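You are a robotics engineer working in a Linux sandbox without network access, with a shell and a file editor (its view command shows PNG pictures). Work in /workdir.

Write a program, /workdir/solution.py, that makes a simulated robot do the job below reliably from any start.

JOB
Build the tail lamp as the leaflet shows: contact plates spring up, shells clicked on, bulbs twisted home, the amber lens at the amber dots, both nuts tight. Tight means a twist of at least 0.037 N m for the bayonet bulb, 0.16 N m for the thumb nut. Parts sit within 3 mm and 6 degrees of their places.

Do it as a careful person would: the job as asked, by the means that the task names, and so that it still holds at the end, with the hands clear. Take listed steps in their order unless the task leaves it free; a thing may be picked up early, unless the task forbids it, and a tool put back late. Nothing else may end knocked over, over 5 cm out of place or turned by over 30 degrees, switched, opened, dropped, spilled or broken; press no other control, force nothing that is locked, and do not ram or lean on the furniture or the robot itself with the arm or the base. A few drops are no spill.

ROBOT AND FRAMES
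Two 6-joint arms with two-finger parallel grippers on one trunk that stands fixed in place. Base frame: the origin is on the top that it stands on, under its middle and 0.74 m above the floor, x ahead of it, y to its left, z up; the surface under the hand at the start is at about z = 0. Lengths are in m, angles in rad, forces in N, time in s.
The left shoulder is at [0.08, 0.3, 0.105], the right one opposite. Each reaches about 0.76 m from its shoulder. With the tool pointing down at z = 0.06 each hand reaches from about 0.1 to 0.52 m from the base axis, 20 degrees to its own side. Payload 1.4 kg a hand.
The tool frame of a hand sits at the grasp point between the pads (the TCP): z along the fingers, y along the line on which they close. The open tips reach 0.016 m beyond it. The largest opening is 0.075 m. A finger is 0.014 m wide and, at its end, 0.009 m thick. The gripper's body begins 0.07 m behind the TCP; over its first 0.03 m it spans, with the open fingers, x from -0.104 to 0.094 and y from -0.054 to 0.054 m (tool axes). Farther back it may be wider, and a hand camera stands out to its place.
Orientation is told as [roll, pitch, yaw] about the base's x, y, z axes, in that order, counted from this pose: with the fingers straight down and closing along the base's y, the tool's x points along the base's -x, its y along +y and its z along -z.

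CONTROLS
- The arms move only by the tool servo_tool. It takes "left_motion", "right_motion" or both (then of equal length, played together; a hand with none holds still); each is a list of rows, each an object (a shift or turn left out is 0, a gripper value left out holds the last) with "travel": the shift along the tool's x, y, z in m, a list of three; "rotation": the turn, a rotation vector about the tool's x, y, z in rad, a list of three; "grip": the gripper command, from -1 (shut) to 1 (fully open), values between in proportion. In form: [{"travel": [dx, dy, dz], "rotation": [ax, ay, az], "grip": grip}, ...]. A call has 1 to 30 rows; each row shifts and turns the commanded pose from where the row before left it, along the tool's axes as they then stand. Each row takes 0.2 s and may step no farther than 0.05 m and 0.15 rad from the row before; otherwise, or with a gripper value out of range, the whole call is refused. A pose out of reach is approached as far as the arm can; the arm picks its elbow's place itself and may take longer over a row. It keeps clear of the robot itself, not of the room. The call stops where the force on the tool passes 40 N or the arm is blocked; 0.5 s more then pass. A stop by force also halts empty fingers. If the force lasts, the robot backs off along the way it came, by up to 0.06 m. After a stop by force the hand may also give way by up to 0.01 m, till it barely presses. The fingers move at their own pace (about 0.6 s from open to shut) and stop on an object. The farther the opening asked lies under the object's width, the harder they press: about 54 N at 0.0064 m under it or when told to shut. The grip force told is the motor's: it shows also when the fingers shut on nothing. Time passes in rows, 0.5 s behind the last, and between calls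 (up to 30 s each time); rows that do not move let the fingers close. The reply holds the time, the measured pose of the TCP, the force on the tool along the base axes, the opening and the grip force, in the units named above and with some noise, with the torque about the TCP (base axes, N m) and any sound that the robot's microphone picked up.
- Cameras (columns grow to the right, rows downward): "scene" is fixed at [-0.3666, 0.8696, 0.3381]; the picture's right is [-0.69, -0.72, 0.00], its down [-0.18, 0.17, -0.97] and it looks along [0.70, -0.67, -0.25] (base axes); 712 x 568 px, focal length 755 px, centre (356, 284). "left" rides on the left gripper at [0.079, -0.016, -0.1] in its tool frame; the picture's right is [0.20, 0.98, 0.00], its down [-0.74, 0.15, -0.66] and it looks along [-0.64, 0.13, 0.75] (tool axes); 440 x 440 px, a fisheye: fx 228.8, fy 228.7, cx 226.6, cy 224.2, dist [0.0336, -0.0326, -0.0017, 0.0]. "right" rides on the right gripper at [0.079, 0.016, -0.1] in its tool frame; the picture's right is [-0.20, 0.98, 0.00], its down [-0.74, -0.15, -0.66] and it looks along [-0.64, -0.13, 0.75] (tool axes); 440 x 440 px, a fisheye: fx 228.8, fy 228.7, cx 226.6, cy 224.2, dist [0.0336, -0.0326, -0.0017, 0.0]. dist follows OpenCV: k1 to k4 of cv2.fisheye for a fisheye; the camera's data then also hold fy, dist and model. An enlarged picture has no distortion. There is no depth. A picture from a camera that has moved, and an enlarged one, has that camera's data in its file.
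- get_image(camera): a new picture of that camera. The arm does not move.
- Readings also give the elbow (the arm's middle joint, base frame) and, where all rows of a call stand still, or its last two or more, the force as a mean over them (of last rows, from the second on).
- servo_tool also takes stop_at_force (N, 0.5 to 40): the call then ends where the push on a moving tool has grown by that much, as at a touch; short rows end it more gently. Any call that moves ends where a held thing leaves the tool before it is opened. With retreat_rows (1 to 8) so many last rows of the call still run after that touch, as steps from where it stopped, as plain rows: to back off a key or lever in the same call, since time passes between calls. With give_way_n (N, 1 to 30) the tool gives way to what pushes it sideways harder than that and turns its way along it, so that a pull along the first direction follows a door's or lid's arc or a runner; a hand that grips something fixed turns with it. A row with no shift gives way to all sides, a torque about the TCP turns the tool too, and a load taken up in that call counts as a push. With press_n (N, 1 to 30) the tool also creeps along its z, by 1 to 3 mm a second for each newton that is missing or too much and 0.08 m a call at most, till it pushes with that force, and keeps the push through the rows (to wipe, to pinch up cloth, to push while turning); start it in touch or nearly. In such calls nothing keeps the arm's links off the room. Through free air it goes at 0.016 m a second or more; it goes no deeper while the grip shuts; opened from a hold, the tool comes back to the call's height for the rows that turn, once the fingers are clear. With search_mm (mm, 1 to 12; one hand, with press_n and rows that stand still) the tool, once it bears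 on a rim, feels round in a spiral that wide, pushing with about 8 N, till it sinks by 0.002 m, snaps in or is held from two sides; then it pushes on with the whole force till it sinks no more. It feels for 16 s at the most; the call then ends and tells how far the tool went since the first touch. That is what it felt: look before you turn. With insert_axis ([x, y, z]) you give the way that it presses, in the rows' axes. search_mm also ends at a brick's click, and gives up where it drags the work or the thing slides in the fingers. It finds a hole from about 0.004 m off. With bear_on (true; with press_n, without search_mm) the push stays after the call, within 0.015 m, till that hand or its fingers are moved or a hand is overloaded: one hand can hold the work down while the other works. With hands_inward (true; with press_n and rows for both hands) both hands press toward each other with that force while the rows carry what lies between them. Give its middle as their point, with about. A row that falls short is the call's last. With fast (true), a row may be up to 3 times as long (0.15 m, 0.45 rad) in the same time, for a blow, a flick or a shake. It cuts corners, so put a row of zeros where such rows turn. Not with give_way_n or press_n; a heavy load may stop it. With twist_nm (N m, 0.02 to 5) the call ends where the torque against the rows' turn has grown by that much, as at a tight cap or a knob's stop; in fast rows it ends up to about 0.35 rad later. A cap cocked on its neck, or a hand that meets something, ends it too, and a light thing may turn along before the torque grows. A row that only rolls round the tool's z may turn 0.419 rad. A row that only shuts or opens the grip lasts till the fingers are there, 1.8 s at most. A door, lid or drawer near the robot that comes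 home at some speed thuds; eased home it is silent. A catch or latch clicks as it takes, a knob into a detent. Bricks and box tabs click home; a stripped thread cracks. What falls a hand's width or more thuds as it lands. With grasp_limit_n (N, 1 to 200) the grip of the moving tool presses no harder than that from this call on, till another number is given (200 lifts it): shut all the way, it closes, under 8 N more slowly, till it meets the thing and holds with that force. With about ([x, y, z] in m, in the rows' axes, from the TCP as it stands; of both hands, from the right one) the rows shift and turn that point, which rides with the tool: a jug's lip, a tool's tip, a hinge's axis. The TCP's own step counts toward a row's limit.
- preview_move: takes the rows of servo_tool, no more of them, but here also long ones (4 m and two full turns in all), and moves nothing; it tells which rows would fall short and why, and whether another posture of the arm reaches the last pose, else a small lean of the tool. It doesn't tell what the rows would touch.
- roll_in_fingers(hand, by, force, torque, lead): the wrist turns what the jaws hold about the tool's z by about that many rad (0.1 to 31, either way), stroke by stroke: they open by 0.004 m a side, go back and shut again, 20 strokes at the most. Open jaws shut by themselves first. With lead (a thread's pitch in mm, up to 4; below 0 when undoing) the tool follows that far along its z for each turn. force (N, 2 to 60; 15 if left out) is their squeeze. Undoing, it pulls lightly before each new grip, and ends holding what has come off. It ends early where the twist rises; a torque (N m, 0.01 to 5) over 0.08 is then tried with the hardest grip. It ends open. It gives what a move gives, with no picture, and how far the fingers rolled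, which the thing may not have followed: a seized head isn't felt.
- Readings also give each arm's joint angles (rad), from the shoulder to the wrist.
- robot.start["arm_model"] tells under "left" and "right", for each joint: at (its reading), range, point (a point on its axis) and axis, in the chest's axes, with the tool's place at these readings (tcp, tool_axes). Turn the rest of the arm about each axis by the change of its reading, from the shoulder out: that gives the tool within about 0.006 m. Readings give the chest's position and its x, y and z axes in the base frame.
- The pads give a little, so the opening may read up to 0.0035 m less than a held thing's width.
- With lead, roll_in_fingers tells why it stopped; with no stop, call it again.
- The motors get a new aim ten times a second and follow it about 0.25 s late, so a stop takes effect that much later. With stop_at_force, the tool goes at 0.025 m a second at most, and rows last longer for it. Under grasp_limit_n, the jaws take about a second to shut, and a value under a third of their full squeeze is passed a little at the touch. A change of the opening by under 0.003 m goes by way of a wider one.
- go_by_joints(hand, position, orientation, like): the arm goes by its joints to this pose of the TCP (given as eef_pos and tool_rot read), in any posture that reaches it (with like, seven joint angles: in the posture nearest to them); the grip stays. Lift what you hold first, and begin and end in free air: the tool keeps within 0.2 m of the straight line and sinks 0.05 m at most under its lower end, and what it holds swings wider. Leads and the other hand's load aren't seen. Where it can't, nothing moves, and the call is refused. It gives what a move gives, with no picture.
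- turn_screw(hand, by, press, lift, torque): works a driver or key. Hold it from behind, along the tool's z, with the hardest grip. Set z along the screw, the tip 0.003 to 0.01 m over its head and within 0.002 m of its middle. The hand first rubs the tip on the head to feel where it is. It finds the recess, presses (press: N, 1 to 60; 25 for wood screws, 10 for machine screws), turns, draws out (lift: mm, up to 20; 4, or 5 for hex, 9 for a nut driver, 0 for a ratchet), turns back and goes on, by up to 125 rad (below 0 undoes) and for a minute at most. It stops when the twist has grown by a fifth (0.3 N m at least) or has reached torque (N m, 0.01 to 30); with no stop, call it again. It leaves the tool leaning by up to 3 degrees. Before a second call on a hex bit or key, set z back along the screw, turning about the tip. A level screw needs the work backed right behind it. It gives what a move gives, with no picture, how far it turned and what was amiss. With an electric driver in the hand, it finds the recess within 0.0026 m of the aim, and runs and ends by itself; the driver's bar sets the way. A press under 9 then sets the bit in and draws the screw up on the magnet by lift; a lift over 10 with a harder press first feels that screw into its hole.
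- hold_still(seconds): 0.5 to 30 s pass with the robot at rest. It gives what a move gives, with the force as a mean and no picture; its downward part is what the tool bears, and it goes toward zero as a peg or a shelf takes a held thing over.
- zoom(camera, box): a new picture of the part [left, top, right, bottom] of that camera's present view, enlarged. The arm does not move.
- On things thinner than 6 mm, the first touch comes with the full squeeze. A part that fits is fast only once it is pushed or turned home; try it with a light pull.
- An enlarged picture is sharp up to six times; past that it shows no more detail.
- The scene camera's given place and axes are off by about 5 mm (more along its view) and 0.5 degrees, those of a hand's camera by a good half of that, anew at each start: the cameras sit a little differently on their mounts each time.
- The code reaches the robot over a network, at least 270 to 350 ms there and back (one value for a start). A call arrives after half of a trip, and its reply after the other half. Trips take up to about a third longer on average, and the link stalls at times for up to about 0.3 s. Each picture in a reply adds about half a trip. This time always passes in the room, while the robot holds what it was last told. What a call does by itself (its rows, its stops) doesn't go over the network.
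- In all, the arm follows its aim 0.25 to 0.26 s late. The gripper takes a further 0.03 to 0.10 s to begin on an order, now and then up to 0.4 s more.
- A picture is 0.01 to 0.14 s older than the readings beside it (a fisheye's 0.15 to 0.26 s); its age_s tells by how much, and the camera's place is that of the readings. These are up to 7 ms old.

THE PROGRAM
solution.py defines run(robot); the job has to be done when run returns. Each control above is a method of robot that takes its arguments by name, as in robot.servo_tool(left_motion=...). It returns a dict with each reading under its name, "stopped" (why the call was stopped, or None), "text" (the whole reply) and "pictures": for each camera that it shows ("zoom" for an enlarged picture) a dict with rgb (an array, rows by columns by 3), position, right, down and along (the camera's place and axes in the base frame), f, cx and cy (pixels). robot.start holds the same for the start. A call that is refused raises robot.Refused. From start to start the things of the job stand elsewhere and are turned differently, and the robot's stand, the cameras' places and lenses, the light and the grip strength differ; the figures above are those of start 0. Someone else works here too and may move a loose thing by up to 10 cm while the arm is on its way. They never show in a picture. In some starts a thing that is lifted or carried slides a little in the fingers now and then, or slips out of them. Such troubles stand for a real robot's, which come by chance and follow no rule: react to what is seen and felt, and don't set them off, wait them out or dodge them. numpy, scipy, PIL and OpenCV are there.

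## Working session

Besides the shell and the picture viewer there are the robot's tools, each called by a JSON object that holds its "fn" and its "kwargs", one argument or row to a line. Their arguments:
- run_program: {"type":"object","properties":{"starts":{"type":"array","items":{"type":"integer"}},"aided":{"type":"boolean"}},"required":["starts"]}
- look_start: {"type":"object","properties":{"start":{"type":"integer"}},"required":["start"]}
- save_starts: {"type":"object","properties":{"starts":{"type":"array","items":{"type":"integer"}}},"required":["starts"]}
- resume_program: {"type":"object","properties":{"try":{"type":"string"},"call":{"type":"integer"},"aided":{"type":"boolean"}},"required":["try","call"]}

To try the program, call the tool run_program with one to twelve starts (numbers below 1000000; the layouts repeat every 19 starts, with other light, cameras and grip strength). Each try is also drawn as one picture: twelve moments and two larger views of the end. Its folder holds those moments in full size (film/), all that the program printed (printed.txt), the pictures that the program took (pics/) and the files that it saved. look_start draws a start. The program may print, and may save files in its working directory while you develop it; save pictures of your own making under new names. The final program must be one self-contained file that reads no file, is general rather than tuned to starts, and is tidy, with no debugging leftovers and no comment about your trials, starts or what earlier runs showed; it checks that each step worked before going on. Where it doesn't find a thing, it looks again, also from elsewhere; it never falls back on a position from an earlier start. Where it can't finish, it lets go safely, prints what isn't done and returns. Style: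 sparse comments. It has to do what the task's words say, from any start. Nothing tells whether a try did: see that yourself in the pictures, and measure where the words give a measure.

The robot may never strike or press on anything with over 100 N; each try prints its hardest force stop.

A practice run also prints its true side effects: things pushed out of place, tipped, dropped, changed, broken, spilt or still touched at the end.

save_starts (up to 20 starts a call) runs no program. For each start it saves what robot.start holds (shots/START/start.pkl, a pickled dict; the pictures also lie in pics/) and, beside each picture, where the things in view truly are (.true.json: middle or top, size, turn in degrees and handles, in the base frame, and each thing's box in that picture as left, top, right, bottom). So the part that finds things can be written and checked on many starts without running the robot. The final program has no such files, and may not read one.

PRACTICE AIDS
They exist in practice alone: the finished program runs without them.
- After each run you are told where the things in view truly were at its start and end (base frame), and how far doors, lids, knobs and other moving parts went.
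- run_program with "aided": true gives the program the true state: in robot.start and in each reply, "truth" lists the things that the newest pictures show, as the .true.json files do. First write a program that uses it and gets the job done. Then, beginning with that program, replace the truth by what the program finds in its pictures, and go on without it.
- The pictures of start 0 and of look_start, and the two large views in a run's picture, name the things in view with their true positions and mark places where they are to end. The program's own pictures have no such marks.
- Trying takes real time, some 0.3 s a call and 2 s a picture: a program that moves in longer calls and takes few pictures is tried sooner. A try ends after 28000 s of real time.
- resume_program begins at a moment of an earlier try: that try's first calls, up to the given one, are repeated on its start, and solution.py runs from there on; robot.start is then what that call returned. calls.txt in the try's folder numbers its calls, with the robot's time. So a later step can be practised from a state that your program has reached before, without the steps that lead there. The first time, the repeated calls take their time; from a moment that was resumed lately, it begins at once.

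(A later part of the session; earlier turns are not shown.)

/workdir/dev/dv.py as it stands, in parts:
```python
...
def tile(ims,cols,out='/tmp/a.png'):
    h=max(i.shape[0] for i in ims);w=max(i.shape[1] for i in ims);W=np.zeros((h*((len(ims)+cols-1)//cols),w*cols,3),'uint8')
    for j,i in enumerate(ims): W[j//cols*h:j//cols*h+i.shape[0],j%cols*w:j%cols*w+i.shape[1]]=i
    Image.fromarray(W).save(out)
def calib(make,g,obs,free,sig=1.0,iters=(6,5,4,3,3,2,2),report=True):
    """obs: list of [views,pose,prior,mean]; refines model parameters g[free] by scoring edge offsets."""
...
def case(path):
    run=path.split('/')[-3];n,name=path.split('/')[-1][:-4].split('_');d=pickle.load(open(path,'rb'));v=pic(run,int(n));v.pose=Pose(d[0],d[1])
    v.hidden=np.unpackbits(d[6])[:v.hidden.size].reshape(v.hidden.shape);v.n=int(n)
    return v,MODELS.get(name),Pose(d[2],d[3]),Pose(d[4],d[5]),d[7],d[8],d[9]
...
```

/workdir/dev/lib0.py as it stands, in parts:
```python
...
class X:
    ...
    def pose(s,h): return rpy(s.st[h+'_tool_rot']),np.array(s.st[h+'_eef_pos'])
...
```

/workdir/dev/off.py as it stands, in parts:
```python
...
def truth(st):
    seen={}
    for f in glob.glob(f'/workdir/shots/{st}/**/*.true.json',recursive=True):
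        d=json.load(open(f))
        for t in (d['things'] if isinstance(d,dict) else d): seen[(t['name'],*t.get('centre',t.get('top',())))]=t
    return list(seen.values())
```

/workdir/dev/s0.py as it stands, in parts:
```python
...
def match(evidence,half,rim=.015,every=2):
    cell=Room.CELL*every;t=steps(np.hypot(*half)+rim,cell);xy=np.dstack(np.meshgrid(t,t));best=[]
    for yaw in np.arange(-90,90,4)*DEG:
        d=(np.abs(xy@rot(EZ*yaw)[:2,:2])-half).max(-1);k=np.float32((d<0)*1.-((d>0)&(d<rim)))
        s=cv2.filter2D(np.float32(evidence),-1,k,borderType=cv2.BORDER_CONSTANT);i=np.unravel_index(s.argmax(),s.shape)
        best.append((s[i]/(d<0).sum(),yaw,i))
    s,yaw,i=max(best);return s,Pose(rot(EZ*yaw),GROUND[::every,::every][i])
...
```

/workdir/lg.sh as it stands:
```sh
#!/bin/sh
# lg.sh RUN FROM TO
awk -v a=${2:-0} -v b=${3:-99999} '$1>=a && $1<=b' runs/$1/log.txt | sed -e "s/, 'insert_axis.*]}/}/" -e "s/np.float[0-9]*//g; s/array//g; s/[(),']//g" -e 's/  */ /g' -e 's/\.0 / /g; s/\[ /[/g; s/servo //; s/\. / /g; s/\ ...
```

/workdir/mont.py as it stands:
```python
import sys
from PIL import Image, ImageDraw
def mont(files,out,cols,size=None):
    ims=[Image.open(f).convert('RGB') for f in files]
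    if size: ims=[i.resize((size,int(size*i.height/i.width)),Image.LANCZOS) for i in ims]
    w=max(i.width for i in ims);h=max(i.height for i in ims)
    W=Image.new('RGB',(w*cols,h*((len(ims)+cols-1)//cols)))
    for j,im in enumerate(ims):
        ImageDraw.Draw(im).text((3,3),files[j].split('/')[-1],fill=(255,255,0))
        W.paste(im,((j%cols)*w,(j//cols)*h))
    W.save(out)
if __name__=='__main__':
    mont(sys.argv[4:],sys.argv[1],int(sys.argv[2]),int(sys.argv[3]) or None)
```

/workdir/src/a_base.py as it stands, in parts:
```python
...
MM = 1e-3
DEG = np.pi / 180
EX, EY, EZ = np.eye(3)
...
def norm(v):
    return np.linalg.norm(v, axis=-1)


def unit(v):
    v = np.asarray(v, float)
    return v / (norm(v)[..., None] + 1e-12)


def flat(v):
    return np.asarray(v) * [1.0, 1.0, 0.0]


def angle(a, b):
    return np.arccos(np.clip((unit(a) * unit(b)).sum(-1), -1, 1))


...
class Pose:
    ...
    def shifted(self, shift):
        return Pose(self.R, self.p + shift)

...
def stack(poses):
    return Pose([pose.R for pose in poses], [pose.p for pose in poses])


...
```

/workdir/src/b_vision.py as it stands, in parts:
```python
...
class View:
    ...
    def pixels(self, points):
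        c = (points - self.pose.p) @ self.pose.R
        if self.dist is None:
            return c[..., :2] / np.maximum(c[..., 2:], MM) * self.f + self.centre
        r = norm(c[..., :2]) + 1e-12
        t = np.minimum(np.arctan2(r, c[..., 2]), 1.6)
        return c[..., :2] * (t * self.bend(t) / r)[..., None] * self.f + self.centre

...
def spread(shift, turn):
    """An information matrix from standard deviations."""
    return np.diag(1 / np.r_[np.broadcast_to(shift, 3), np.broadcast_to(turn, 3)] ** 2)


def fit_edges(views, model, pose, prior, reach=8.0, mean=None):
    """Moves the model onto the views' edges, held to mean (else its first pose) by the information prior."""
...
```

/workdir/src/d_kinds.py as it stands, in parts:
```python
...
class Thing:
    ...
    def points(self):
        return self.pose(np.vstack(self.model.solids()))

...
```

View /tmp/a.png

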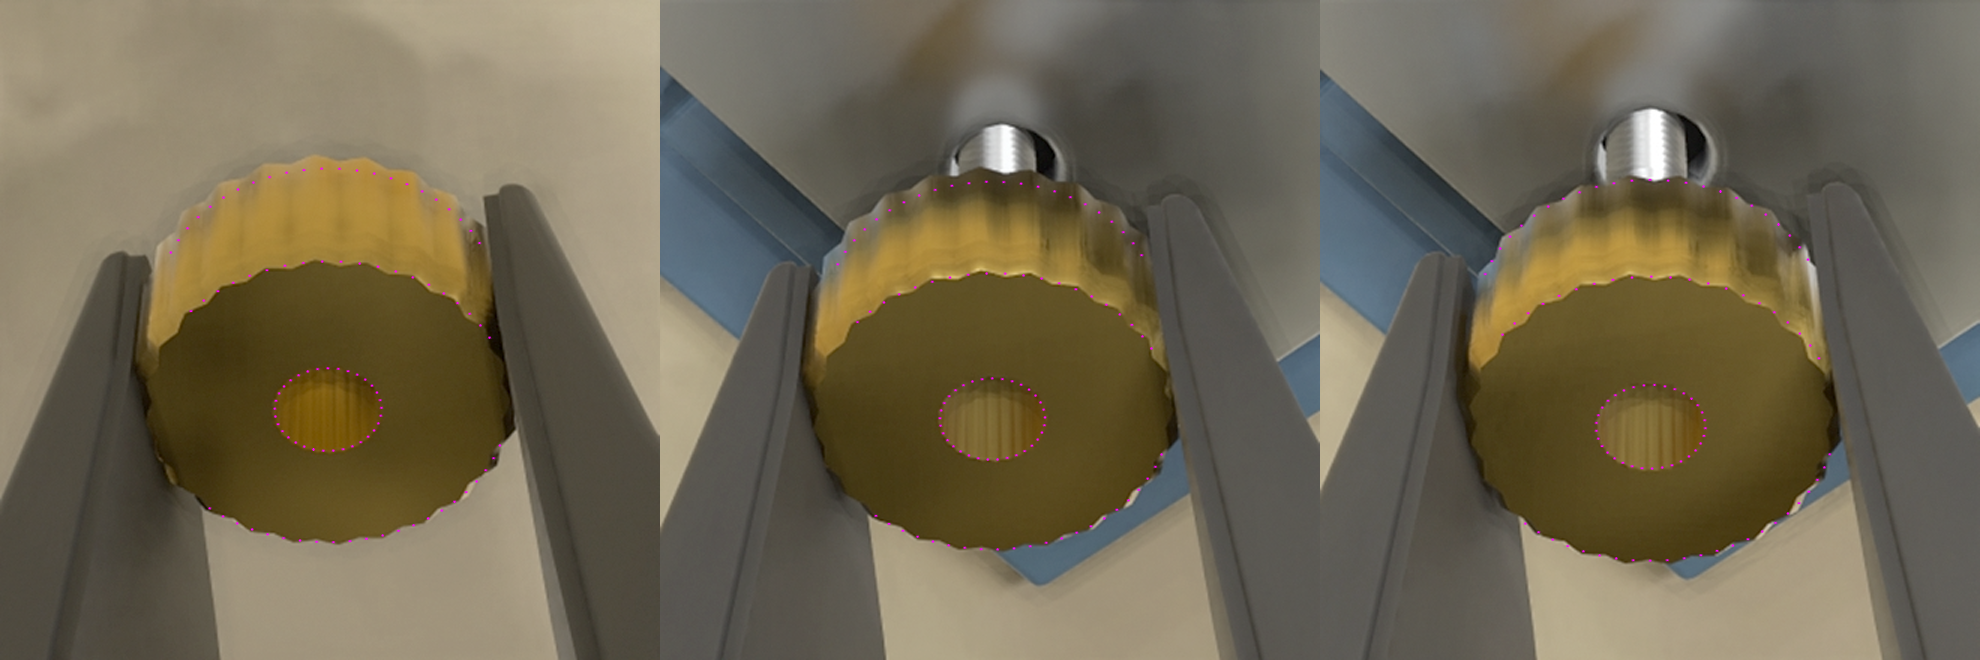

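```bash
cd /workdir; cat > dev/m44.py <<'E'
exec(open('/workdir/dev/dv.py').read())
import re,os
def cases(kind,name,pat='028*'):
    f=f'/tmp/cases_{name}_{pat[:3]}.pkl'
    out=[]
    for log in sorted(glob.glob(f'/workdir/runs/{pat}/log.txt')):
        run=log.split('/')[-2];k=0;seen=0
        for l in open(log):
            if '## take' in l: k+=1;seen=0
            m=re.match(r'(\d+) >> look %s (-?\d+) . est \[(.*?)\] tilt (\d+) true (-?\d+) (-?\d+) (\d+) -?[\d.]+ (\d+)'%kind,l)
            if m and os.path.exists(f'/workdir/runs/{run}/fit/{int(m[1]):03d}_{name}.pkl'):
                seen+=1
                if seen<=3: out.append((run,k,int(m[1]),np.array(m[3].split(),float),np.array([m[5],m[6],m[7]],float),int(m[8]),case(f'/workdir/runs/{run}/fit/{int(m[1]):03d}_{name}.pkl')))
    return out
if __name__=='__main__':
  C=cases('thumb_nut','nut')
  for run,k,n,est,true,tilt,(v,m,fit,pri,prior,a,d) in C:
    s=unit(fit(m.middle)-v.pose.p);e=est-true
    print(run[4:],k,n,'err',e,'along %.1f'%(e@s),'across %.1f'%norm(e-s*(e@s)),tilt)
E
python3 dev/m44.py
```

```text
start13 5 239 err [-0.1 -0.8  0. ] along -0.3 across 0.7 2
start13 5 242 err [ 0.  -1.6 -0.6] along -0.2 across 1.7 3
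start13 5 251 err [-0.6 -0.9 -0.2] along 0.0 across 1.1 4
start13 6 309 err [-2.3  2.5 -2.8] along 4.3 across 1.0 1
start13 6 312 err [-2.5  2.3 -3.6] along 4.9 across 0.6 2
start13 6 321 err [-2.4  2.5 -3.1] along 4.6 across 0.9 2
start13 7 381 err [-2.2  2.1 -3.6] along 4.7 across 0.4 2
start13 7 384 err [-2.   2.8 -3.8] along 5.1 across 0.6 2
start13 7 393 err [-1.6  2.  -3. ] along 3.9 across 0.3 2
start13 8 451 err [ 1.1 -0.5 -3.7] along 3.7 across 1.3 2
start13 8 454 err [ 1.5 -0.3 -2.4] along 2.8 across 0.6 2
start15 7 487 err [-1.4  1.7 -2.5] along 3.3 across 0.4 2
start15 7 490 err [-2.   2.7 -3.1] along 4.5 across 0.8 2
start16 5 232 err [-1.1  0.9 -2. ] along 2.4 across 0.2 2
start16 5 235 err [-0.4 -0.3 -1.7] along 1.4 across 1.1 2
start16 5 244 err [-0.5  0.1 -1.6] along 1.5 across 0.7 3
start16 7 421 err [ 0.7 -0.6 -1.2] along 0.9 across 1.2 2
start16 7 424 err [-0.1 -1.  -1.9] along 0.9 across 1.9 3
start16 7 433 err [-0.1 -0.8 -1.2] along 0.5 across 1.4 3
start17 6 328 err [-1.4  1.  -1.6] along 2.3 across 0.7 1
start17 6 331 err [-0.8  1.6 -1.3] along 2.1 across 0.6 2
start17 6 340 err [-1.6  0.8 -1.3] along 2.0 across 1.0 2
start17 7 399 err [-2.   3.7 -5.1] along 6.6 across 0.6 1
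start17 7 402 err [-2.5  2.2 -5.8] along 6.6 across 1.1 1
start17 7 411 err [-1.9  2.8 -5.2] along 6.2 across 0.3 1
start2 6 323 err [-0.7  0.8 -2.7] along 2.8 across 0.8 2
start2 6 326 err [-0.5  0.1 -2.1] along 1.9 across 1.0 2
start2 7 432 err [ 2.9 -2.  -4.7] along 5.9 across 0.3 1
start2 7 435 err [ 3.2 -2.2 -5.5] along 6.7 across 0.4 0
start2 7 444 err [ 3.3 -1.6 -4.9] along 6.1 across 0.9 0
start2 8 498 err [ 0.9 -0.1 -1.3] along 1.5 across 0.5 2
start2 8 501 err [ 0.9 -0.  -2. ] along 2.0 across 0.9 3
start2 8 510 err [ 1.4 -0.2 -1. ] along 1.5 across 0.8 3
start5 6 369 err [-0.8  1.1 -1.4] along 1.9 across 0.3 2
start5 6 372 err [-0.5  1.9 -1.8] along 2.6 across 0.6 3
start5 7 476 err [ 0.  -1.2 -1.5] along 1.6 across 1.1 3
start5 7 479 err [-0.4 -0.9  0.1] along 0.0 across 1.0 3
start7 8 403 err [ 0.3  0.3 -2.9] along 2.3 across 1.8 2
start7 8 406 err [ 0.5 -0.2 -2.3] along 1.5 across 1.8 2
start7 9 515 err [ 1.6  1.2 -2. ] along 2.7 across 0.8 3
start7 9 518 err [ 1.6  0.5 -2.8] along 3.2 across 0.3 3
start8 9 504 err [ 0.1  1.7 -3.2] along 3.6 across 0.6 1
start8 9 507 err [ 0.2  2.  -2.7] along 3.3 across 0.6 2
start9 8 349 err [-1.1  1.3 -2.8] along 3.2 across 0.7 2
start9 8 352 err [-0.9  1.1 -1.8] along 2.2 across 0.6 3
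start9 8 361 err [-1.1  0.9 -2.2] along 2.6 across 0.3 1
start9 9 523 err [ 1.7  0.9 -1.7] along 2.5 across 0.6 3
start9 9 526 err [ 1.5  0.6 -1.2] along 1.9 across 0.6 3
```

```bash
cd /workdir; grep -h -A12 '"thumb nut"' $(find shots/2 -name "*.true.json" | head -1) | tr -d ' \n' | cut -c1-400; echo; cat > dev/m45.py <<'E'
exec(open('/workdir/dev/dv.py').read())
ims=[]
for run,n in (('2','429'),('2','501'),('2','423'),('9','349')):
    v,m,fit,pri,*r=case(f'/workdir/runs/028_start{run}/fit/{n}_nut.pkl')
    for z in (15.1,):
        t=np.radians(np.arange(0,360,.2));rr=np.arange(10,13,.025)
        P=np.stack([rr[:,None]*np.cos(t),rr[:,None]*np.sin(t),z+0*rr[:,None]*t],-1)*MM
        u=v.pixels(fit(P.reshape(-1,3))).reshape(*P.shape[:2],2).astype('float32')
        ims.append(cv2.remap((255*(v.rgb/255)**.7).astype('uint8'),u[...,0],u[...,1],cv2.INTER_CUBIC))
tile(ims,1)
E
python3 dev/m45.py
```

```text
{"time_s":0.0,"things":[{"name":"bulbcontactplate","centre":[0.161,0.04,0.007],"size":[0.027,0.028,0.014],"yaw":96.0,"tilt":0,"foot_top_z":[0.0,0.014],"box":[358,487,376,504]},{"name":"bulbcontactplate","centre":[0.157,-0.033,0.025],"size":[0.027,0.028,0.014],"yaw":-130.0,"tilt":0,"foot_top_z":[0.018,0.032],"box":[382,443,399,461]},{"name":"bulbcontactplate","centre":[0.25,-0.104,0.007],"size":[0.
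```

View /tmp/a.png

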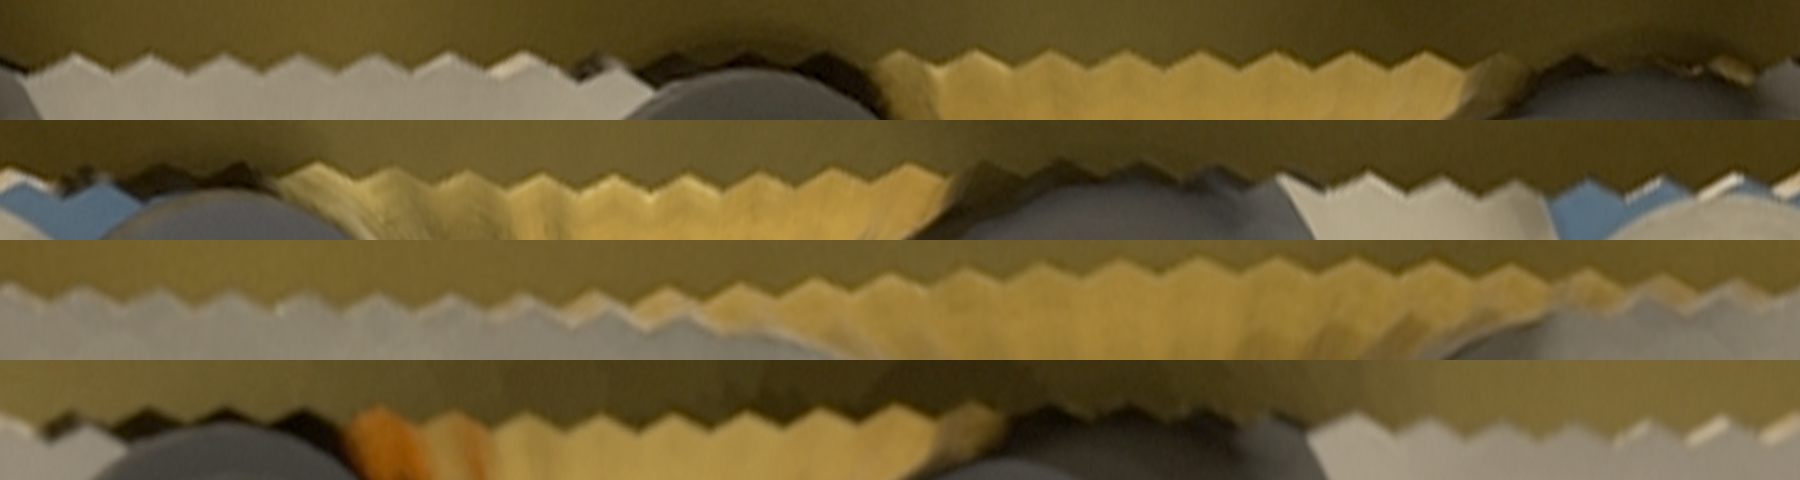

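```bash
cd /workdir; python3 - <<'E'
exec(open('/workdir/dev/off.py').read())
print([ (t['size'],t['foot_top_z'],t['yaw']) for s in (2,9) for t in truth(s) if 'nut' in t['name']])
E
sed -n '/^Edges/,/^class View/p' src/b_vision.py | head -50; sed -n 42,62p src/k_examine.py
```

```text
[([0.024, 0.024, 0.015], [0.0, 0.015], -136.0), ([0.024, 0.024, 0.015], [0.0, 0.015], -16.0), ([0.024, 0.024, 0.015], [0.0, 0.015], 92.0), ([0.024, 0.024, 0.015], [0.0, 0.015], 30.0)]
Edges = namedtuple("Edges", "points tangents outward change")
Fit = namedtuple("Fit", "pose share count info")
ANY, DARKER, BLUER, COPPER = np.zeros(3), unit([-1, -1, -1]), unit([-1, 0, 1]), unit([1, 0.55, 0.1])


def edge(points, tangents, outward, change=ANY):
    return Edges(*np.broadcast_arrays(points, tangents, outward, change))


def join(parts):
    return Edges(*map(np.concatenate, zip(*parts)))


def select(edges, keep):
    return Edges(*(x[keep] for x in edges))


def line(a, b, count, outward, change=ANY):
    a, b = np.array(a) * MM, np.array(b) * MM
    return edge(a + (b - a) * (np.arange(count)[:, None] + 0.5) / count, unit(b - a), outward, change)


def spokes(count):
    t = np.arange(count) * 2 * np.pi / count
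    return np.column_stack([np.cos(t), np.sin(t), 0 * t])


def circle(centre, radius, count, change=ANY):
    out = spokes(count)
    return edge((np.array(centre) + radius * out) * MM, np.cross(EZ, out), out, change)


def in_picture(view, model, pose):
    """A model's edges as a view shows them: points in space, pixels, outward normals and colour changes."""
    edges = model.edges(pose.inv(view.pose.p))
    points = pose(edges.points * model.scale)
    u = view.pixels(points)
    along = unit(view.pixels(points + edges.tangents @ pose.R.T * 1e-4) - u)
    normals = along[:, ::-1] * [1, -1]
    side = ((view.pixels(points + edges.outward @ pose.R.T * 1e-4) - u) * normals).sum(1)
    normals *= np.where(side < 0, -1, 1)[:, None]
    keep = view.shows(u)
    return points[keep], u[keep], normals[keep], edges.change[keep]


def contrast(step, change):
    """How well a colour step from outside to inside fits the one expected."""
    grey = step.mean(-1, keepdims=True)
    free = norm(grey + 2.5 * (step - grey)) * 0.6
    return np.where(norm(change) > 0, (step * change).sum(-1), free)
    lying = [spin.R @ rot(EY * kind.lying * DEG) for spin in turns(24)]
    poses = [resting(kind.model, R) for R in [np.eye(3), rot(EX * np.pi)] + lying]
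    coloured = EZ * 9 * MM if kind is LIGHT else kind.model.middle
    return [pose.shifted(flat(view.on_plane(view.pixels(place), pose(coloured)[2]) - pose(coloured))) for pose in poses]


def merit(fit):
    return fit.count * (1.5 - 0.5 / max(fit.share, 0.01)) * (1.25 if fit.pose.z[2] > 0.7 else 1)


def recognise(view, table, blob):
    """The kind and the fit that explain a close view of a blob best."""
    size = view.scale(blob.place) * MM
    if blob.shade == CONTACT.shade:
        guesses = plate_guesses(view, shades(view, table)["dark"], blob.place)
        for _ in range(2):
            fits = [(CONTACT, fit_edges([view], PLATE, pose, spread(8 * MM, 10 * DEG), 1.5 * size)) for pose in guesses]
            guesses = [fit.pose for _, fit in sorted(fits, key=lambda pair: -merit(pair[1]))[:6]]
    else:
        guesses = [(kind, pose) for kind in KINDS if kind.shade == blob.shade for pose in round_guesses(view, kind, blob.place)]
        scores = [slide_edges(view, kind.model, pose, 9 * size, 0.6 * size)[1] + (pose.z[2] > 0.9) for kind, pose in guesses]
```

```bash
cd /workdir; cat > dev/m46.py <<'E'
__name__='x';exec(open('/workdir/dev/m44.py').read())
class Knurled(Round):
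    def edges(self, eye):
        edges = super().edges(eye)
        out = unit(flat(edges.points))
        beat = 24 * np.arctan2(out[:, 1], out[:, 0]) + self.phase
        rim = (norm(edges.points[:, :2]) > self.radius-.01*MM) * (np.cross(out, edges.tangents)[:, 2])
        height = np.abs(rim) * np.arcsin(np.sin(beat)) * 2 / np.pi * self.rough0
        slope = rim * np.sign(np.cos(beat)) * 48 / np.pi * self.rough0 / self.radius
        return edges._replace(points=edges.points + out * height[:, None], tangents=unit(edges.tangents + out * slope[:, None]))
def make(g,phase):
    r,zl,zt,rb=g['r'],g['zl'],g['zt'],g['rb']
    m=Knurled([(7.7,0),(7.7,zl-.01),(r,zl),(r,zt)],[(rb,0),(7.7,0),(r,zl),(r,zt),(rb,zt)],bore=(rb,0));m.phase=phase;m.rough0=g['a']*MM;return m
if 1:
  C=cases('thumb_nut','nut');g=dict(r=11.4,zl=3.9,zt=15,rb=3.35,a=.25);obs=[]
  for run,k,n,est,true,tilt,(v,m,fit,pri,prior,a,d) in C:
    mean=fit.shifted((true-est)*MM);s=unit(fit(m.middle)-v.pose.p);st=fit.shifted(s*((true-est)@s)*MM);pr=spread(1*MM,2.5*DEG)
    fs=[(fit_edges([v],make(g,ph),st,pr,8,mean),ph) for ph in np.arange(12)*np.pi/6];f,ph=max(fs,key=lambda x:x[0].count)
    obs.append([[v],f.pose,pr,mean,ph])
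  g=calib(make,g,obs,['r','zl','zt','rb'],sig=.5,iters=(4,4,3,3,2,2))
  E=[]
  for (run,k,n,est,true,tilt,(v,m,fit,pri,prior,a,d)),o in zip(C,obs):
    fs=[fit_edges([v],make(g,ph),fit,spread(3*MM,2*DEG),8,fit) for ph in np.arange(6)*np.pi/3];f=max(fs,key=lambda x:x.count)
    s=unit(fit(m.middle)-v.pose.p);e=est-true+(f.pose.p-fit.p)/MM;E.append(e@s)
    print(run[4:],k,n,'%.2f'%f.share,'along %.1f'%(e@s),'across %.1f'%norm(e-s*(e@s)),tilt,'%.1f'%(angle(f.pose.z,EZ)/DEG),end=' | ' if len(E)%2 else '\n')
  print(np.mean(E),np.std(E))
E
python3 dev/m46.py
```

```text
{'r': 11.12, 'zl': 3.71, 'zt': 14.86, 'rb': 3.35, 'a': 0.25}
start13 5 239 0.86 along -0.3 across 0.6 2 1.7 | start13 5 242 0.82 along -0.6 across 1.3 3 2.0
start13 5 251 0.86 along -1.1 across 1.0 4 2.5 | start13 6 309 0.85 along 0.8 across 1.3 1 0.6
start13 6 312 0.80 along 1.1 across 0.8 2 0.9 | start13 6 321 0.81 along 0.9 across 1.1 2 0.9
start13 7 381 0.81 along 1.1 across 0.6 2 1.1 | start13 7 384 0.84 along 1.5 across 0.9 2 1.0
start13 7 393 0.79 along 0.3 across 0.6 2 1.0 | start13 8 451 0.87 along 1.1 across 0.9 2 1.2
start13 8 454 0.85 along 0.2 across 0.5 2 1.6 | start15 7 487 0.83 along 1.1 across 0.8 2 1.9
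start15 7 490 0.88 along 2.5 across 1.3 2 1.3 | start16 5 232 0.77 along 0.9 across 0.4 2 1.8
start16 5 235 0.83 along -0.5 across 0.6 2 1.6 | start16 5 244 0.87 along -0.3 across 0.2 3 1.7
start16 7 421 0.85 along -0.5 across 0.9 2 1.7 | start16 7 424 0.85 along -0.4 across 1.3 3 2.6
start16 7 433 0.87 along -0.5 across 0.7 3 2.7 | start17 6 328 0.85 along 0.7 across 0.9 1 1.1
start17 6 331 0.90 along 0.5 across 1.1 2 1.5 | start17 6 340 0.86 along 0.6 across 1.2 2 1.3
start17 7 399 0.82 along 1.4 across 0.5 1 0.4 | start17 7 402 0.72 along 3.2 across 1.0 1 1.3
start17 7 411 0.75 along 0.9 across 0.3 1 0.6 | start2 6 323 0.84 along 1.4 across 0.3 2 2.1
start2 6 326 0.87 along 0.3 across 0.5 2 2.0 | start2 7 432 0.81 along 0.7 across 0.3 1 0.5
start2 7 435 0.87 along 1.4 across 0.5 0 0.2 | start2 7 444 0.84 along 0.8 across 0.8 0 0.2
start2 8 498 0.84 along -0.6 across 0.6 2 1.5 | start2 8 501 0.89 along 0.3 across 0.6 3 1.9
start2 8 510 0.85 along -0.0 across 1.2 3 2.0 | start5 6 369 0.79 along 1.1 across 0.8 2 1.7
start5 6 372 0.75 along 0.9 across 1.0 3 1.4 | start5 7 476 0.89 along 0.3 across 1.0 3 1.7
start5 7 479 0.90 along -1.5 across 1.2 3 2.0 | start7 8 403 0.89 along 0.2 across 1.4 2 1.5
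start7 8 406 0.89 along -0.5 across 1.3 2 1.5 | start7 9 515 0.88 along 0.5 across 1.2 3 2.2
start7 9 518 0.90 along 1.1 across 0.3 3 1.8 | start8 9 504 0.86 along 0.1 across 0.5 1 0.8
start8 9 507 0.89 along 0.2 across 0.7 2 1.2 | start9 8 349 0.84 along 1.0 across 0.5 2 1.3
start9 8 352 0.89 along -0.1 across 0.7 3 1.6 | start9 8 361 0.90 along 0.0 across 0.4 1 0.7
start9 9 523 0.81 along 0.4 across 1.0 3 1.4 | start9 9 526 0.79 along -0.1 across 1.1 3 1.4
0.47071613724270184 0.8630428577934294
```

```bash
cd /workdir; W=150 ./lg.sh 028_start11 77 160 | grep -vE "sync|settled" | awk '!(/fit lens/ && p==$1){print} {if(/fit lens/)p=$1}' | grep -E "fit|>>|##|FAIL|recogn|press" | cut -c1-120
```

```text
77 >> LEFT amber_lens 66 r est [2.8 0.4 76.4] tilt 0 true 0 0 16 -163 0
77 ## examine red lens [456.6 194.3 30.6] 0.86
81 fit lens 0.81 114 [459.5 194.7 1.9] d [5.1 -0.2 1.9 0.8 0.1 -0 ]
81 recognised red lens 0.81 [459.5 194.7 1.9] 0
81 ## take red lens [459.5 194.7 30.6] tilt 0 right cost 4.3 lean 43 final
84 fit lens 0.43 60 [463.2 196.3 10.6] d [3.6 1.6 10.6 1 -0.4 -0.1]
86 fit lens 0.37 53 [463.1 195.6 14.5] d [-0.1 -0.7 3.8 0.4 -0.2 -0.1]
86 FAILED in take the red lens is not where it was
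86 ## recover
88 ## examine red lens [463 195.8 41.2] 1.00
92 fit lens 0.88 121 [459.3 194.3 0.9] d [7 -0.8 0.9 0.7 -0 -0 ]
92 recognised red lens 0.88 [459.3 194.3 0.9] 0
92 ## take red lens [459.3 194.3 30.6] tilt 0 left cost 4.9 lean 0 to [255 111 -0.] 0
94 fit lens 0.72 102 [460.2 193.4 0.7] d [0.9 -0.9 0.7 -0.2 -0.1 0 ]
96 fit lens 0.69 94 [460.4 193.6 4.3] d [0.2 0.3 3.6 0.4 0.4 0.3]
100 fit lens 0.82 76 [462.1 194.3 23.7] d [0.4 -0.3 0.5 0.7 -0.7 -0 ]
102 fit lens 0.82 75 [255.9 112.6 20.1] d [-0.1 0.1 0.1 0.5 0 0 ]
104 l 20 t260 [253.5 111.7 30.9] F [-1 0 8] Tz0.00 w45 {press_n: 3} 
107 ## examine red lens [253.9 111.2 33.4] 1.00
110 fit lens 0.74 101 [255.9 112.9 3.2] d [3.9 -2.5 3.2 0.4 0 0 ]
110 recognised red lens 0.74 [255.9 112.9 3.2] 0
110 ## take red lens [255.9 112.9 30.6] tilt 0 right cost 0.4 lean 0 final
114 fit lens 0.33 44 [253 98.4 -1.5] d [-2.9 -14.5 -1.5 -0.1 0.1 -0.1]
114 FAILED in take the red lens is not where it was
114 ## recover
116 ## examine red lens [255.9 112.9 30.6] 1.00
121 fit lens 0.79 96 [238 31.9 -0.3] d [5.1 -8.4 -0.3 -0 -0.2 -0 ]
121 recognised red lens 0.79 [238 31.9 -0.3] 0
121 ## take red lens [238 31.9 30.6] tilt 0 right cost 0.3 lean 0 final
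124 fit lens 0.37 51 [242.9 17.4 -1.1] d [5 -14.5 -1.1 -0.4 0.1 -0.2]
124 FAILED in take the red lens is not where it was
124 ## recover
126 ## examine white lens [465.4 96.6 30.6] 0.62
130 fit lens 0.67 94 [472.9 96.9 2.5] d [6.4 -1.8 2.5 0.4 -0.2 0 ]
130 recognised white lens 0.67 [472.9 96.9 2.5] 0
130 ## take white lens [472.9 96.9 30.6] tilt 0 right cost 1.8 lean 37 final
133 fit lens 0.79 114 [475.2 96.6 16.6] d [2.3 -0.4 16.6 1.6 -1.1 -0.1]
135 fit lens 0.77 108 [475.2 96.4 17.6] d [-0.1 -0.2 1 0.6 -0 -0.1]
139 fit lens 0.79 79 [477.3 97.4 37.4] d [0.5 0.7 -0.4 -0.1 1.1 0 ]
141 fit Lamp 0.51 101 [350 -299.9 3.3] d [6.1 0.4 3.3 0.1 -1 0.2]
142 fit lens 0.75 76 [340 -366.2 81.8] d [-0.1 -0.1 -0 0 0.2 -0 ]
142 >> look white_lens -66 r est [-2.1 0.1 81.8] tilt 1 true -11 -9 84 -169 2
145 fit Lamp 0.63 118 [349.4 -298.3 2.2] d [5.5 2 2.2 0.4 -0.7 0.1]
146 fit lens 0.83 84 [338.8 -369.7 44.4] d [-0.2 0.1 0.1 0.1 0.2 -0 ]
146 >> look white_lens -66 r est [-5.3 -2.3 44.4] tilt 1 true -10 -9 48 -169 1
149 r 28 t389 [352.4 -367.5 46.7] F [-2 0 6] Tz0.07 w44.6 {press_n: 4} 
151 >> pressed white_lens -66 r est [14.2 -0.9 19.1] tilt 3 true 6 -8 23 -169 1
152 r 20 t408 [355.2 -369.3 42.5] F [-2 -2 11] Tz0.16 w44.6 {search_mm: 3 press_n: 8} [the right tool went since the fir
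154 fit lens 0.44 44 [365 -372.5 18.1] d [-0.1 0.3 0.2 -0.3 0 -0.1]
155 >> entered white_lens -66 r est [16.5 -3.5 18.3] tilt 1 true 10 -12 22 -169 1
158 fit Lamp 0.41 55 [347 -300 0.7] d [1.1 1.6 0.7 0.4 -0.2 -0 ]
159 fit lens 0.38 54 [347.3 -363.8 16.5] d [3.1 3.7 0.5 -0 -0.4 0.3]
159 >> sits True [0 0 0 0 0 0.]
160 >> LEFT white_lens -66 r est [18.1 -3 81.9] tilt 1 true 10 -12 21 -168 2
160 ## examine bezel [458 -578.3 23.1] 1.00
```

```bash
cd /workdir; R=runs/028_start11/fit; python3 mont.py /tmp/a.png 6 300 $(ls $R/*.jpg | awk -F/ '{split($NF,a,"_"); if(a[1]>=80 && a[1]<=156) print}' | grep -i lens | head -24)
```

```text
(no output)
```

View /tmp/a.png

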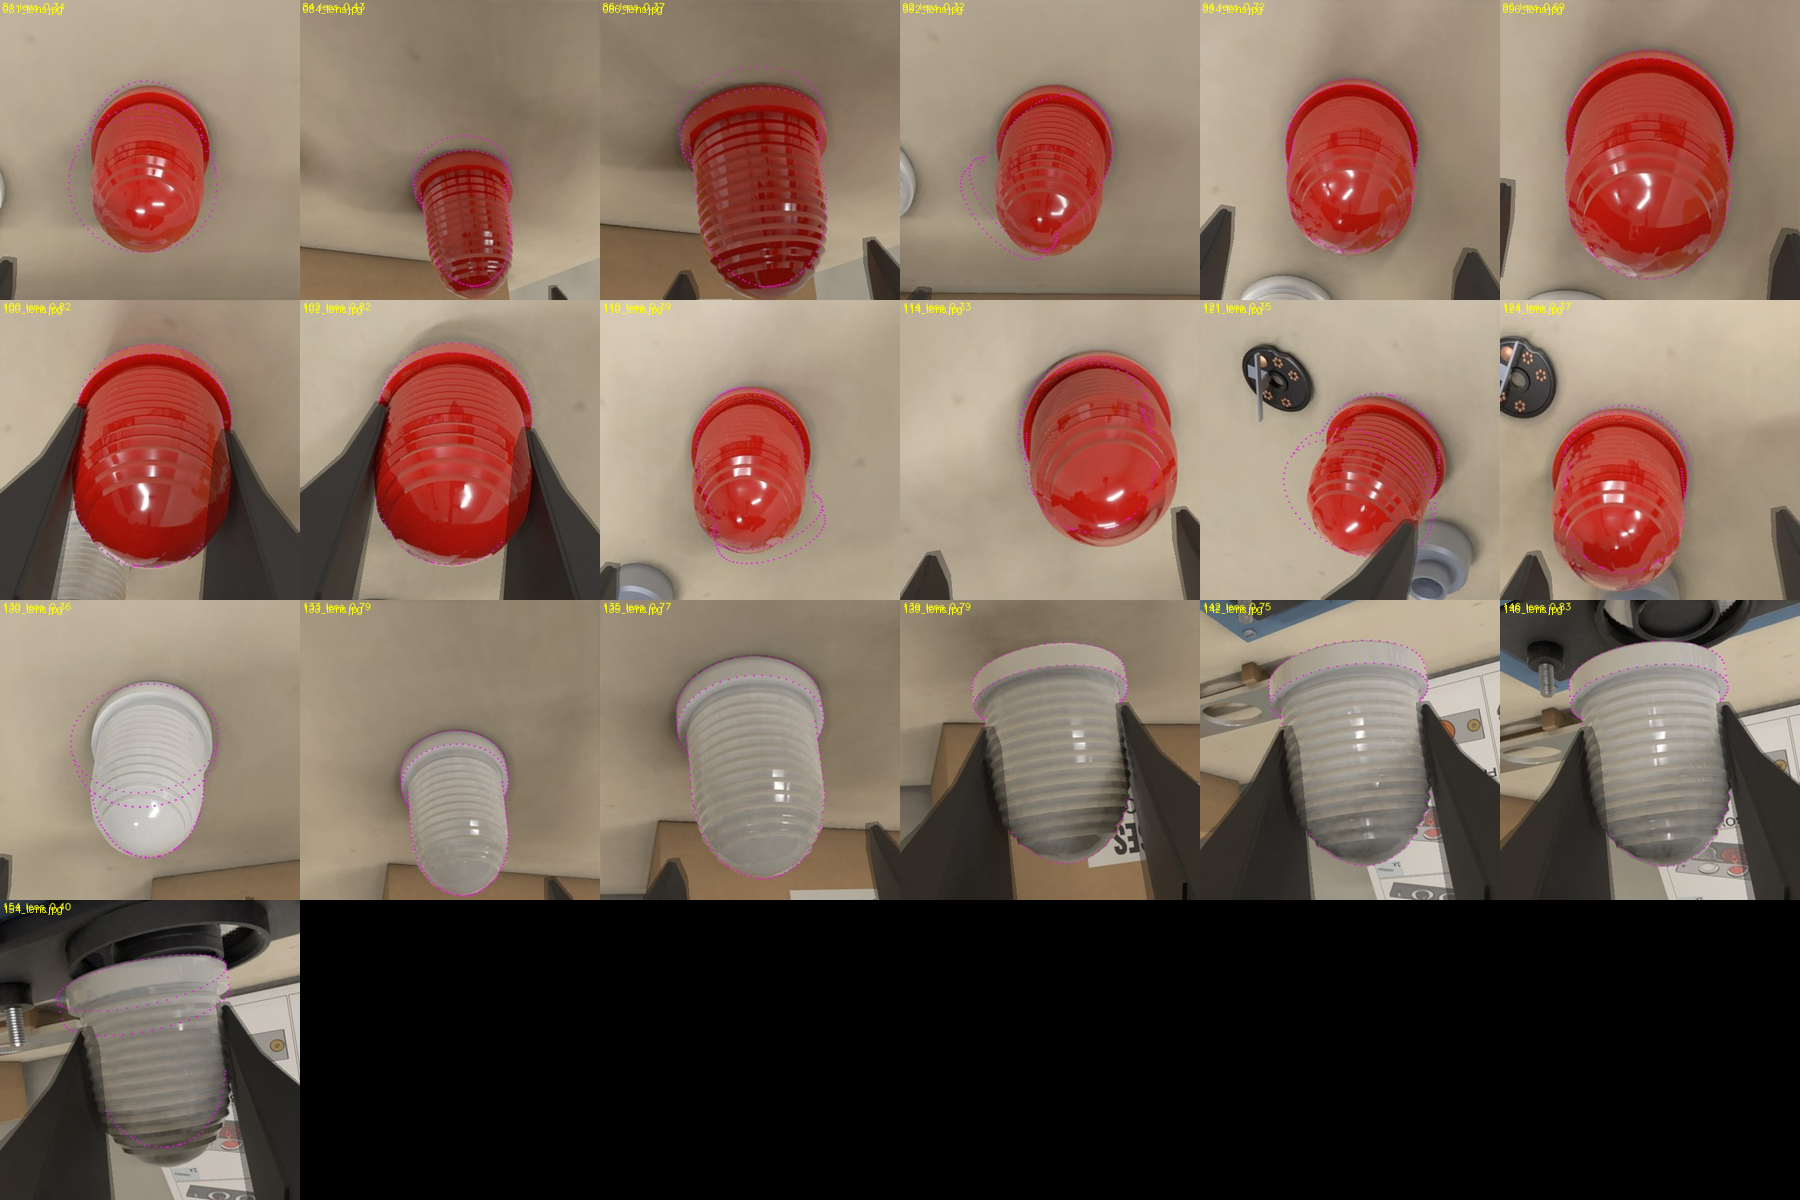

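```bash
cd /workdir; cat src/f_belief.py; W=150 ./lg.sh 028_start11 0 77 | grep -E "fit (Lamp|Fing)" | cut -c1-100; grep -n "^def survey" -A60 src/j_survey.py
```

```text
# ---------------------------------------------------------------- calibration

class Calibration:
    """A Kalman filter over the lamp's place and each arm's errors, fed by what the hand cameras see."""
    ARM = dict(offset=[2.2 * DEG] * 6, gain=[0.004] * 6, sag=[0.5 * DEG] * 3, base=[1.5 * MM, 1.5 * MM, 0.7 * MM],
               mount=[3.5 * MM] * 3 + [0.3 * DEG] * 3, play=np.array([0.1, 0.1, 0.1, 0.2, 0.2, 0.25]) * DEG,
               drift=[0.15 * DEG] * 6, flex=[0.3 * MM] * 3 + [0.05 * DEG] * 3)

    def __init__(self, links, mounts):
        self.links, self.mounts = links, mounts
        sigma, self.slots = [0.05, 0.05, 0.3], {}
        for hand, (name, values) in itertools.product(HANDS, self.ARM.items()):
            self.slots[hand, name] = np.arange(len(values)) + len(sigma)
            sigma += list(values)
        self.sigma = np.array(sigma)
        self.x, self.P = np.zeros(len(sigma)), np.diag(self.sigma ** 2)

    def joint_errors(self, hand, q, x):
        part = {name: x[self.slots[hand, name]] for name in self.ARM}
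        _, tip, points, _ = self.links[hand].chain(q)
        out = norm(flat(np.concatenate([points[..., 1:4, :], tip[..., None, :]], -2) - points[..., :1, :]))
        levers = (out[..., 3:] - out[..., :3]) / [0.3, 0.3, 0.15] - [1, 0.8, 0.3]
        errors = part["offset"] + part["play"] + part["drift"] + part["gain"] * (q - [0, 0.3, 1.6, 1.1, 0, 0])
        errors[..., 1:4] += part["sag"] * levers
        return errors

    def tool(self, hand, q, x=None):
        """The true pose of a tool whose joints read q."""
        x = self.x if x is None else x
        pose = self.links[hand].pose(q + self.joint_errors(hand, q, x))
        return pose.shifted(x[self.slots[hand, "base"]]).moved(x[self.slots[hand, "flex"]])

    def joints(self, hand, R, p):
        """The joint readings that put a tool at true poses."""
        flex = self.x[self.slots[hand, "flex"]]
        true = self.links[hand].joints(rot(-flex[3:]) @ R, p - self.x[self.slots[hand, "base"]] - flex[:3])
        return true - self.joint_errors(hand, true - self.joint_errors(hand, true, self.x), self.x)

    def mount(self, hand, x=None):
        return self.mounts[hand].moved((self.x if x is None else x)[self.slots[hand, "mount"]])

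    def camera(self, hand, q, x=None):
        return self.tool(hand, q, x) @ self.mount(hand, x)

    def lamp(self, x=None):
        x = self.x if x is None else x
        return Pose(rot(EZ * x[2]), flat(x[:3]))

    def forget(self, hand, travel):
        """Lets the errors that depend on posture and load fade as the joints travel."""
        for name, keep in (("play", np.exp(-travel / (2 * DEG))), ("drift", np.exp(-travel.max() / (40 * DEG))),
                           ("flex", np.exp(-travel.max() / (5 * DEG)))):
            i = self.slots[hand, name]
            keep = np.minimum(np.broadcast_to(keep, len(i)), 0.97)
            self.x[i] *= keep
            self.P[i] *= keep[:, None]
            self.P[:, i] *= keep
            self.P[i, i] += (1 - keep ** 2) * self.sigma[i] ** 2

    def slopes(self, hand, q, thing):
        """How a thing's pose, a function of the state, would seem to move in the hand's camera."""
        camera, pose = self.camera(hand, q), thing(self.x)
        H = np.zeros((6, len(self.x)))
        for i in np.concatenate([range(3)] + [self.slots[hand, name] for name in self.ARM]):
            x = self.x + 1e-6 * (np.arange(len(self.x)) == i)
            H[:, i] = (camera @ self.camera(hand, q, x).inv @ thing(x)).minus(pose) * 1e6
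        return H

    def doubt(self, H):
        return H @ self.P @ H.T + np.linalg.inv(spread(0.15 * MM, 0.05 * DEG))

    def absorb(self, H, change, info):
        """Takes in a fit that moved by change from its prior doubt(H) on the information info."""
        prior = np.linalg.inv(self.doubt(H))
        gain = self.P @ H.T @ prior
        self.x += gain @ change
        self.P -= gain @ (self.doubt(H) - np.linalg.inv(prior + info)) @ gain.T


0 fit Fingers 0.99 111 [400.6 294.2 127.3] d [1.6 -2.4 -3 -0.1 0.1 -0 ]
0 fit Fingers 0.98 110 [153.9 -534.8 132.1] d [-3.5 2.4 1.4 -0 0.1 0.1]
30 fit Lamp 0.80 173 [357.5 -273.9 0.9] d [3.5 8.1 0.9 -1.3 0.2 -0.4]
30 fit Lamp 0.87 267 [358.1 -297.7 -1.7] d [-0.1 -29.3 -1.7 -1.2 -0.7 -0.1]
30 fit Lamp 0.95 333 [357.3 -293.9 5.4] d [16.6 3.6 5.4 1.5 -1.1 -0.2]
30 fit Lamp 0.72 193 [339.5 -300.7 -2.6] d [-5.3 4.8 -2.6 0.5 0.4 -0.3]
30 fit Lamp 0.61 122 [322.8 -303.1 0.5] d [-18.2 -3.7 0.5 -0.8 2.2 -1.8]
30 fit Lamp 0.97 327 [378 -314.5 23 ] d [36.4 -20.3 23 -3.7 0.3 3.8]
30 fit Lamp 0.95 186 [338.2 -301.4 -1.8] d [-3.9 -5.1 -1.8 -0.7 0.9 -0.4]
30 fit Lamp 0.95 141 [336.4 -296.8 0.1] d [-4.6 1.3 0.1 0.3 -0 -0.1]
61 fit Lamp 0.91 282 [341.3 -294.5 2.8] d [0.3 4.1 2.8 0.9 -0.1 -0.3]
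65 fit Lamp 0.92 268 [343.1 -297.8 0.7] d [0.1 0.9 0.7 0.4 0.2 0 ]
75 fit Lamp 0.94 289 [343.5 -298.1 0.8] d [0 1.7 0.8 0.4 0.1 0.1]
183:def survey(cell, first=False):
184-    """Looks over the whole table with both hands, maps it and notes every loose thing anew."""
185-    views = []
186-    for stations in (INNER, OUTER):
187-        for arm in cell.arms:
188-            if not first:
189-                cell.engage(arm)
190-            views += visit(cell, arm, stations)
191-        if first and stations is INNER:
192-            for arm in cell.arms:
193-                arm.table = table_colour([arm.unblocked(view) for owner, view in views if owner is arm])
194-            find_lamp(cell, views)
195-    cell.things = [thing for thing in cell.things if thing.seat is not None]
196-    sums, found, clear = 0, [], []
197-    for arm, view in views:
198-        masks = shades(view, arm.table)
199-        clear.append(arm.unblocked(view))
200-        found += blobs(clear[-1], masks)
201-        sums += np.vstack([from_above(clear[-1], [masks["table"], masks["wood"], masks["grey"] | True], 0),
202-                           from_above(clear[-1], [masks["grey"] - 0.5 * masks["table"]], 0.017)])
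203-    table, wood, seen, grey = sums
204-    if first:
205-        map_ground(cell, table > 0.35 * seen, wood > 0.5 * seen)
206-    if not any(thing.kind is FRAME for thing in cell.things):
207-        note_bezel(cell, clear, grey / np.maximum(seen, 2))
208-    note_blobs(cell, found, seen)
209-
210-
```

```bash
cd /workdir; sed -n '/^def find_lamp/,/^def /p' src/j_survey.py; cat > dev/m47.py <<'E'
exec(open('/workdir/dev/dv.py').read())
import re,os
rows=[]
for log in sorted(glob.glob('/workdir/runs/02[68]*/log.txt')):
    run=log.split('/')[-2]
    for l in open(log):
        m=re.match(r'(\d+) +fit Lamp ([\d.]+) (\d+) \[(.*?)\] d \[(.*?)\]',l)
        if m: rows.append((run,int(m[1]),float(m[2]),int(m[3]),np.array(m[5].split(),float)))
sh=np.array([r[2] for r in rows]);n=np.array([r[1] for r in rows])
for name,k in (('survey',n<=34),('later',n>34)): print(name,np.histogram(sh[k],[0,.01,.3,.55,.65,.7,.75,.8,.85,.9,1.01])[0])
for r in rows:
    if .55<r[2]<.8 and r[3]>25 and (r[1]<35 or norm(r[4][:3])>2.5): print(*r)
E
python3 dev/m47.py
```

```text
def find_lamp(cell, views):
    """Finds the blue jig, calibrates both arms on it and tells its ends apart by the amber dots."""
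    belief = cell.belief
    maps = []
    for arm, view in views:
        masks = shades(view, arm.table)
        maps.append(from_above(arm.unblocked(view), [np.where(masks["jig"], 1, np.where(masks["dark"], 0.3, -1))], 8 * MM)[0])
    bluest = np.argsort([-(evidence > 0.5).sum() for evidence in maps])[:4]
    _, pose, first = max(((*best_rectangle(maps[i], (0.052, 0.165)), views[i][1]) for i in bluest), key=lambda t: t[0])
    belief.x[:3] = *pose.p[:2], unrot(pose.R)[2]

    def worth(arm, view):
        return len(in_picture(arm.unblocked(view), LAMP, belief.lamp())[0]) / norm(view.pose.p - belief.lamp().p)
    sighted = []
    for arm, view in sorted(views, key=lambda pair: -worth(*pair) - 1e4 * (pair[1] is first)):
        belief.forget(arm.hand, np.ones(6))
        if worth(arm, view) > 300 and arm.sight_lamp(view, 50):
            sighted.append((arm, view))
    for hand in HANDS:
        belief.forget(hand, np.ones(6))
    if len(sighted) < 2:
        raise Failed("the lamp's back is not to be seen")
    dots = np.array([[(x, k * 108, 16) for x in (-18, 18)] for k in (1, -1)]) * MM
    warmth = []
    for arm, view in sighted:
        view = arm.unblocked(view)
        u = view.pixels(belief.lamp()(dots))
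        warmth.append(np.where(view.shows(u), sample(view.log, u) @ TINT[1], np.nan))
    belief.x[2] += np.pi * np.argmin(np.nanmedian(np.array(warmth).transpose(1, 0, 2).reshape(2, -1), 1))


def map_ground(cell, bare, wood):
survey [  0   0   0   1   0   1   0   6  17 193]
later [ 22   0  37  33  22  14  14  16  48 963]
026_start12 94 0.79 121 [ 1.9  1.2  1.2 -0.2 -0.1  0.2]
028_start1 385 0.6 94 [-3.6 -0.2 -1.3  0.   0.5 -0.1]
028_start11 30 0.72 193 [-5.3  4.8 -2.6  0.5  0.4 -0.3]
028_start11 30 0.61 122 [-18.2  -3.7   0.5  -0.8   2.2  -1.8]
028_start11 145 0.63 118 [ 5.5  2.   2.2  0.4 -0.7  0.1]
028_start11 457 0.56 41 [ 2.9  0.1  1.8  0.  -0.6  0. ]
```

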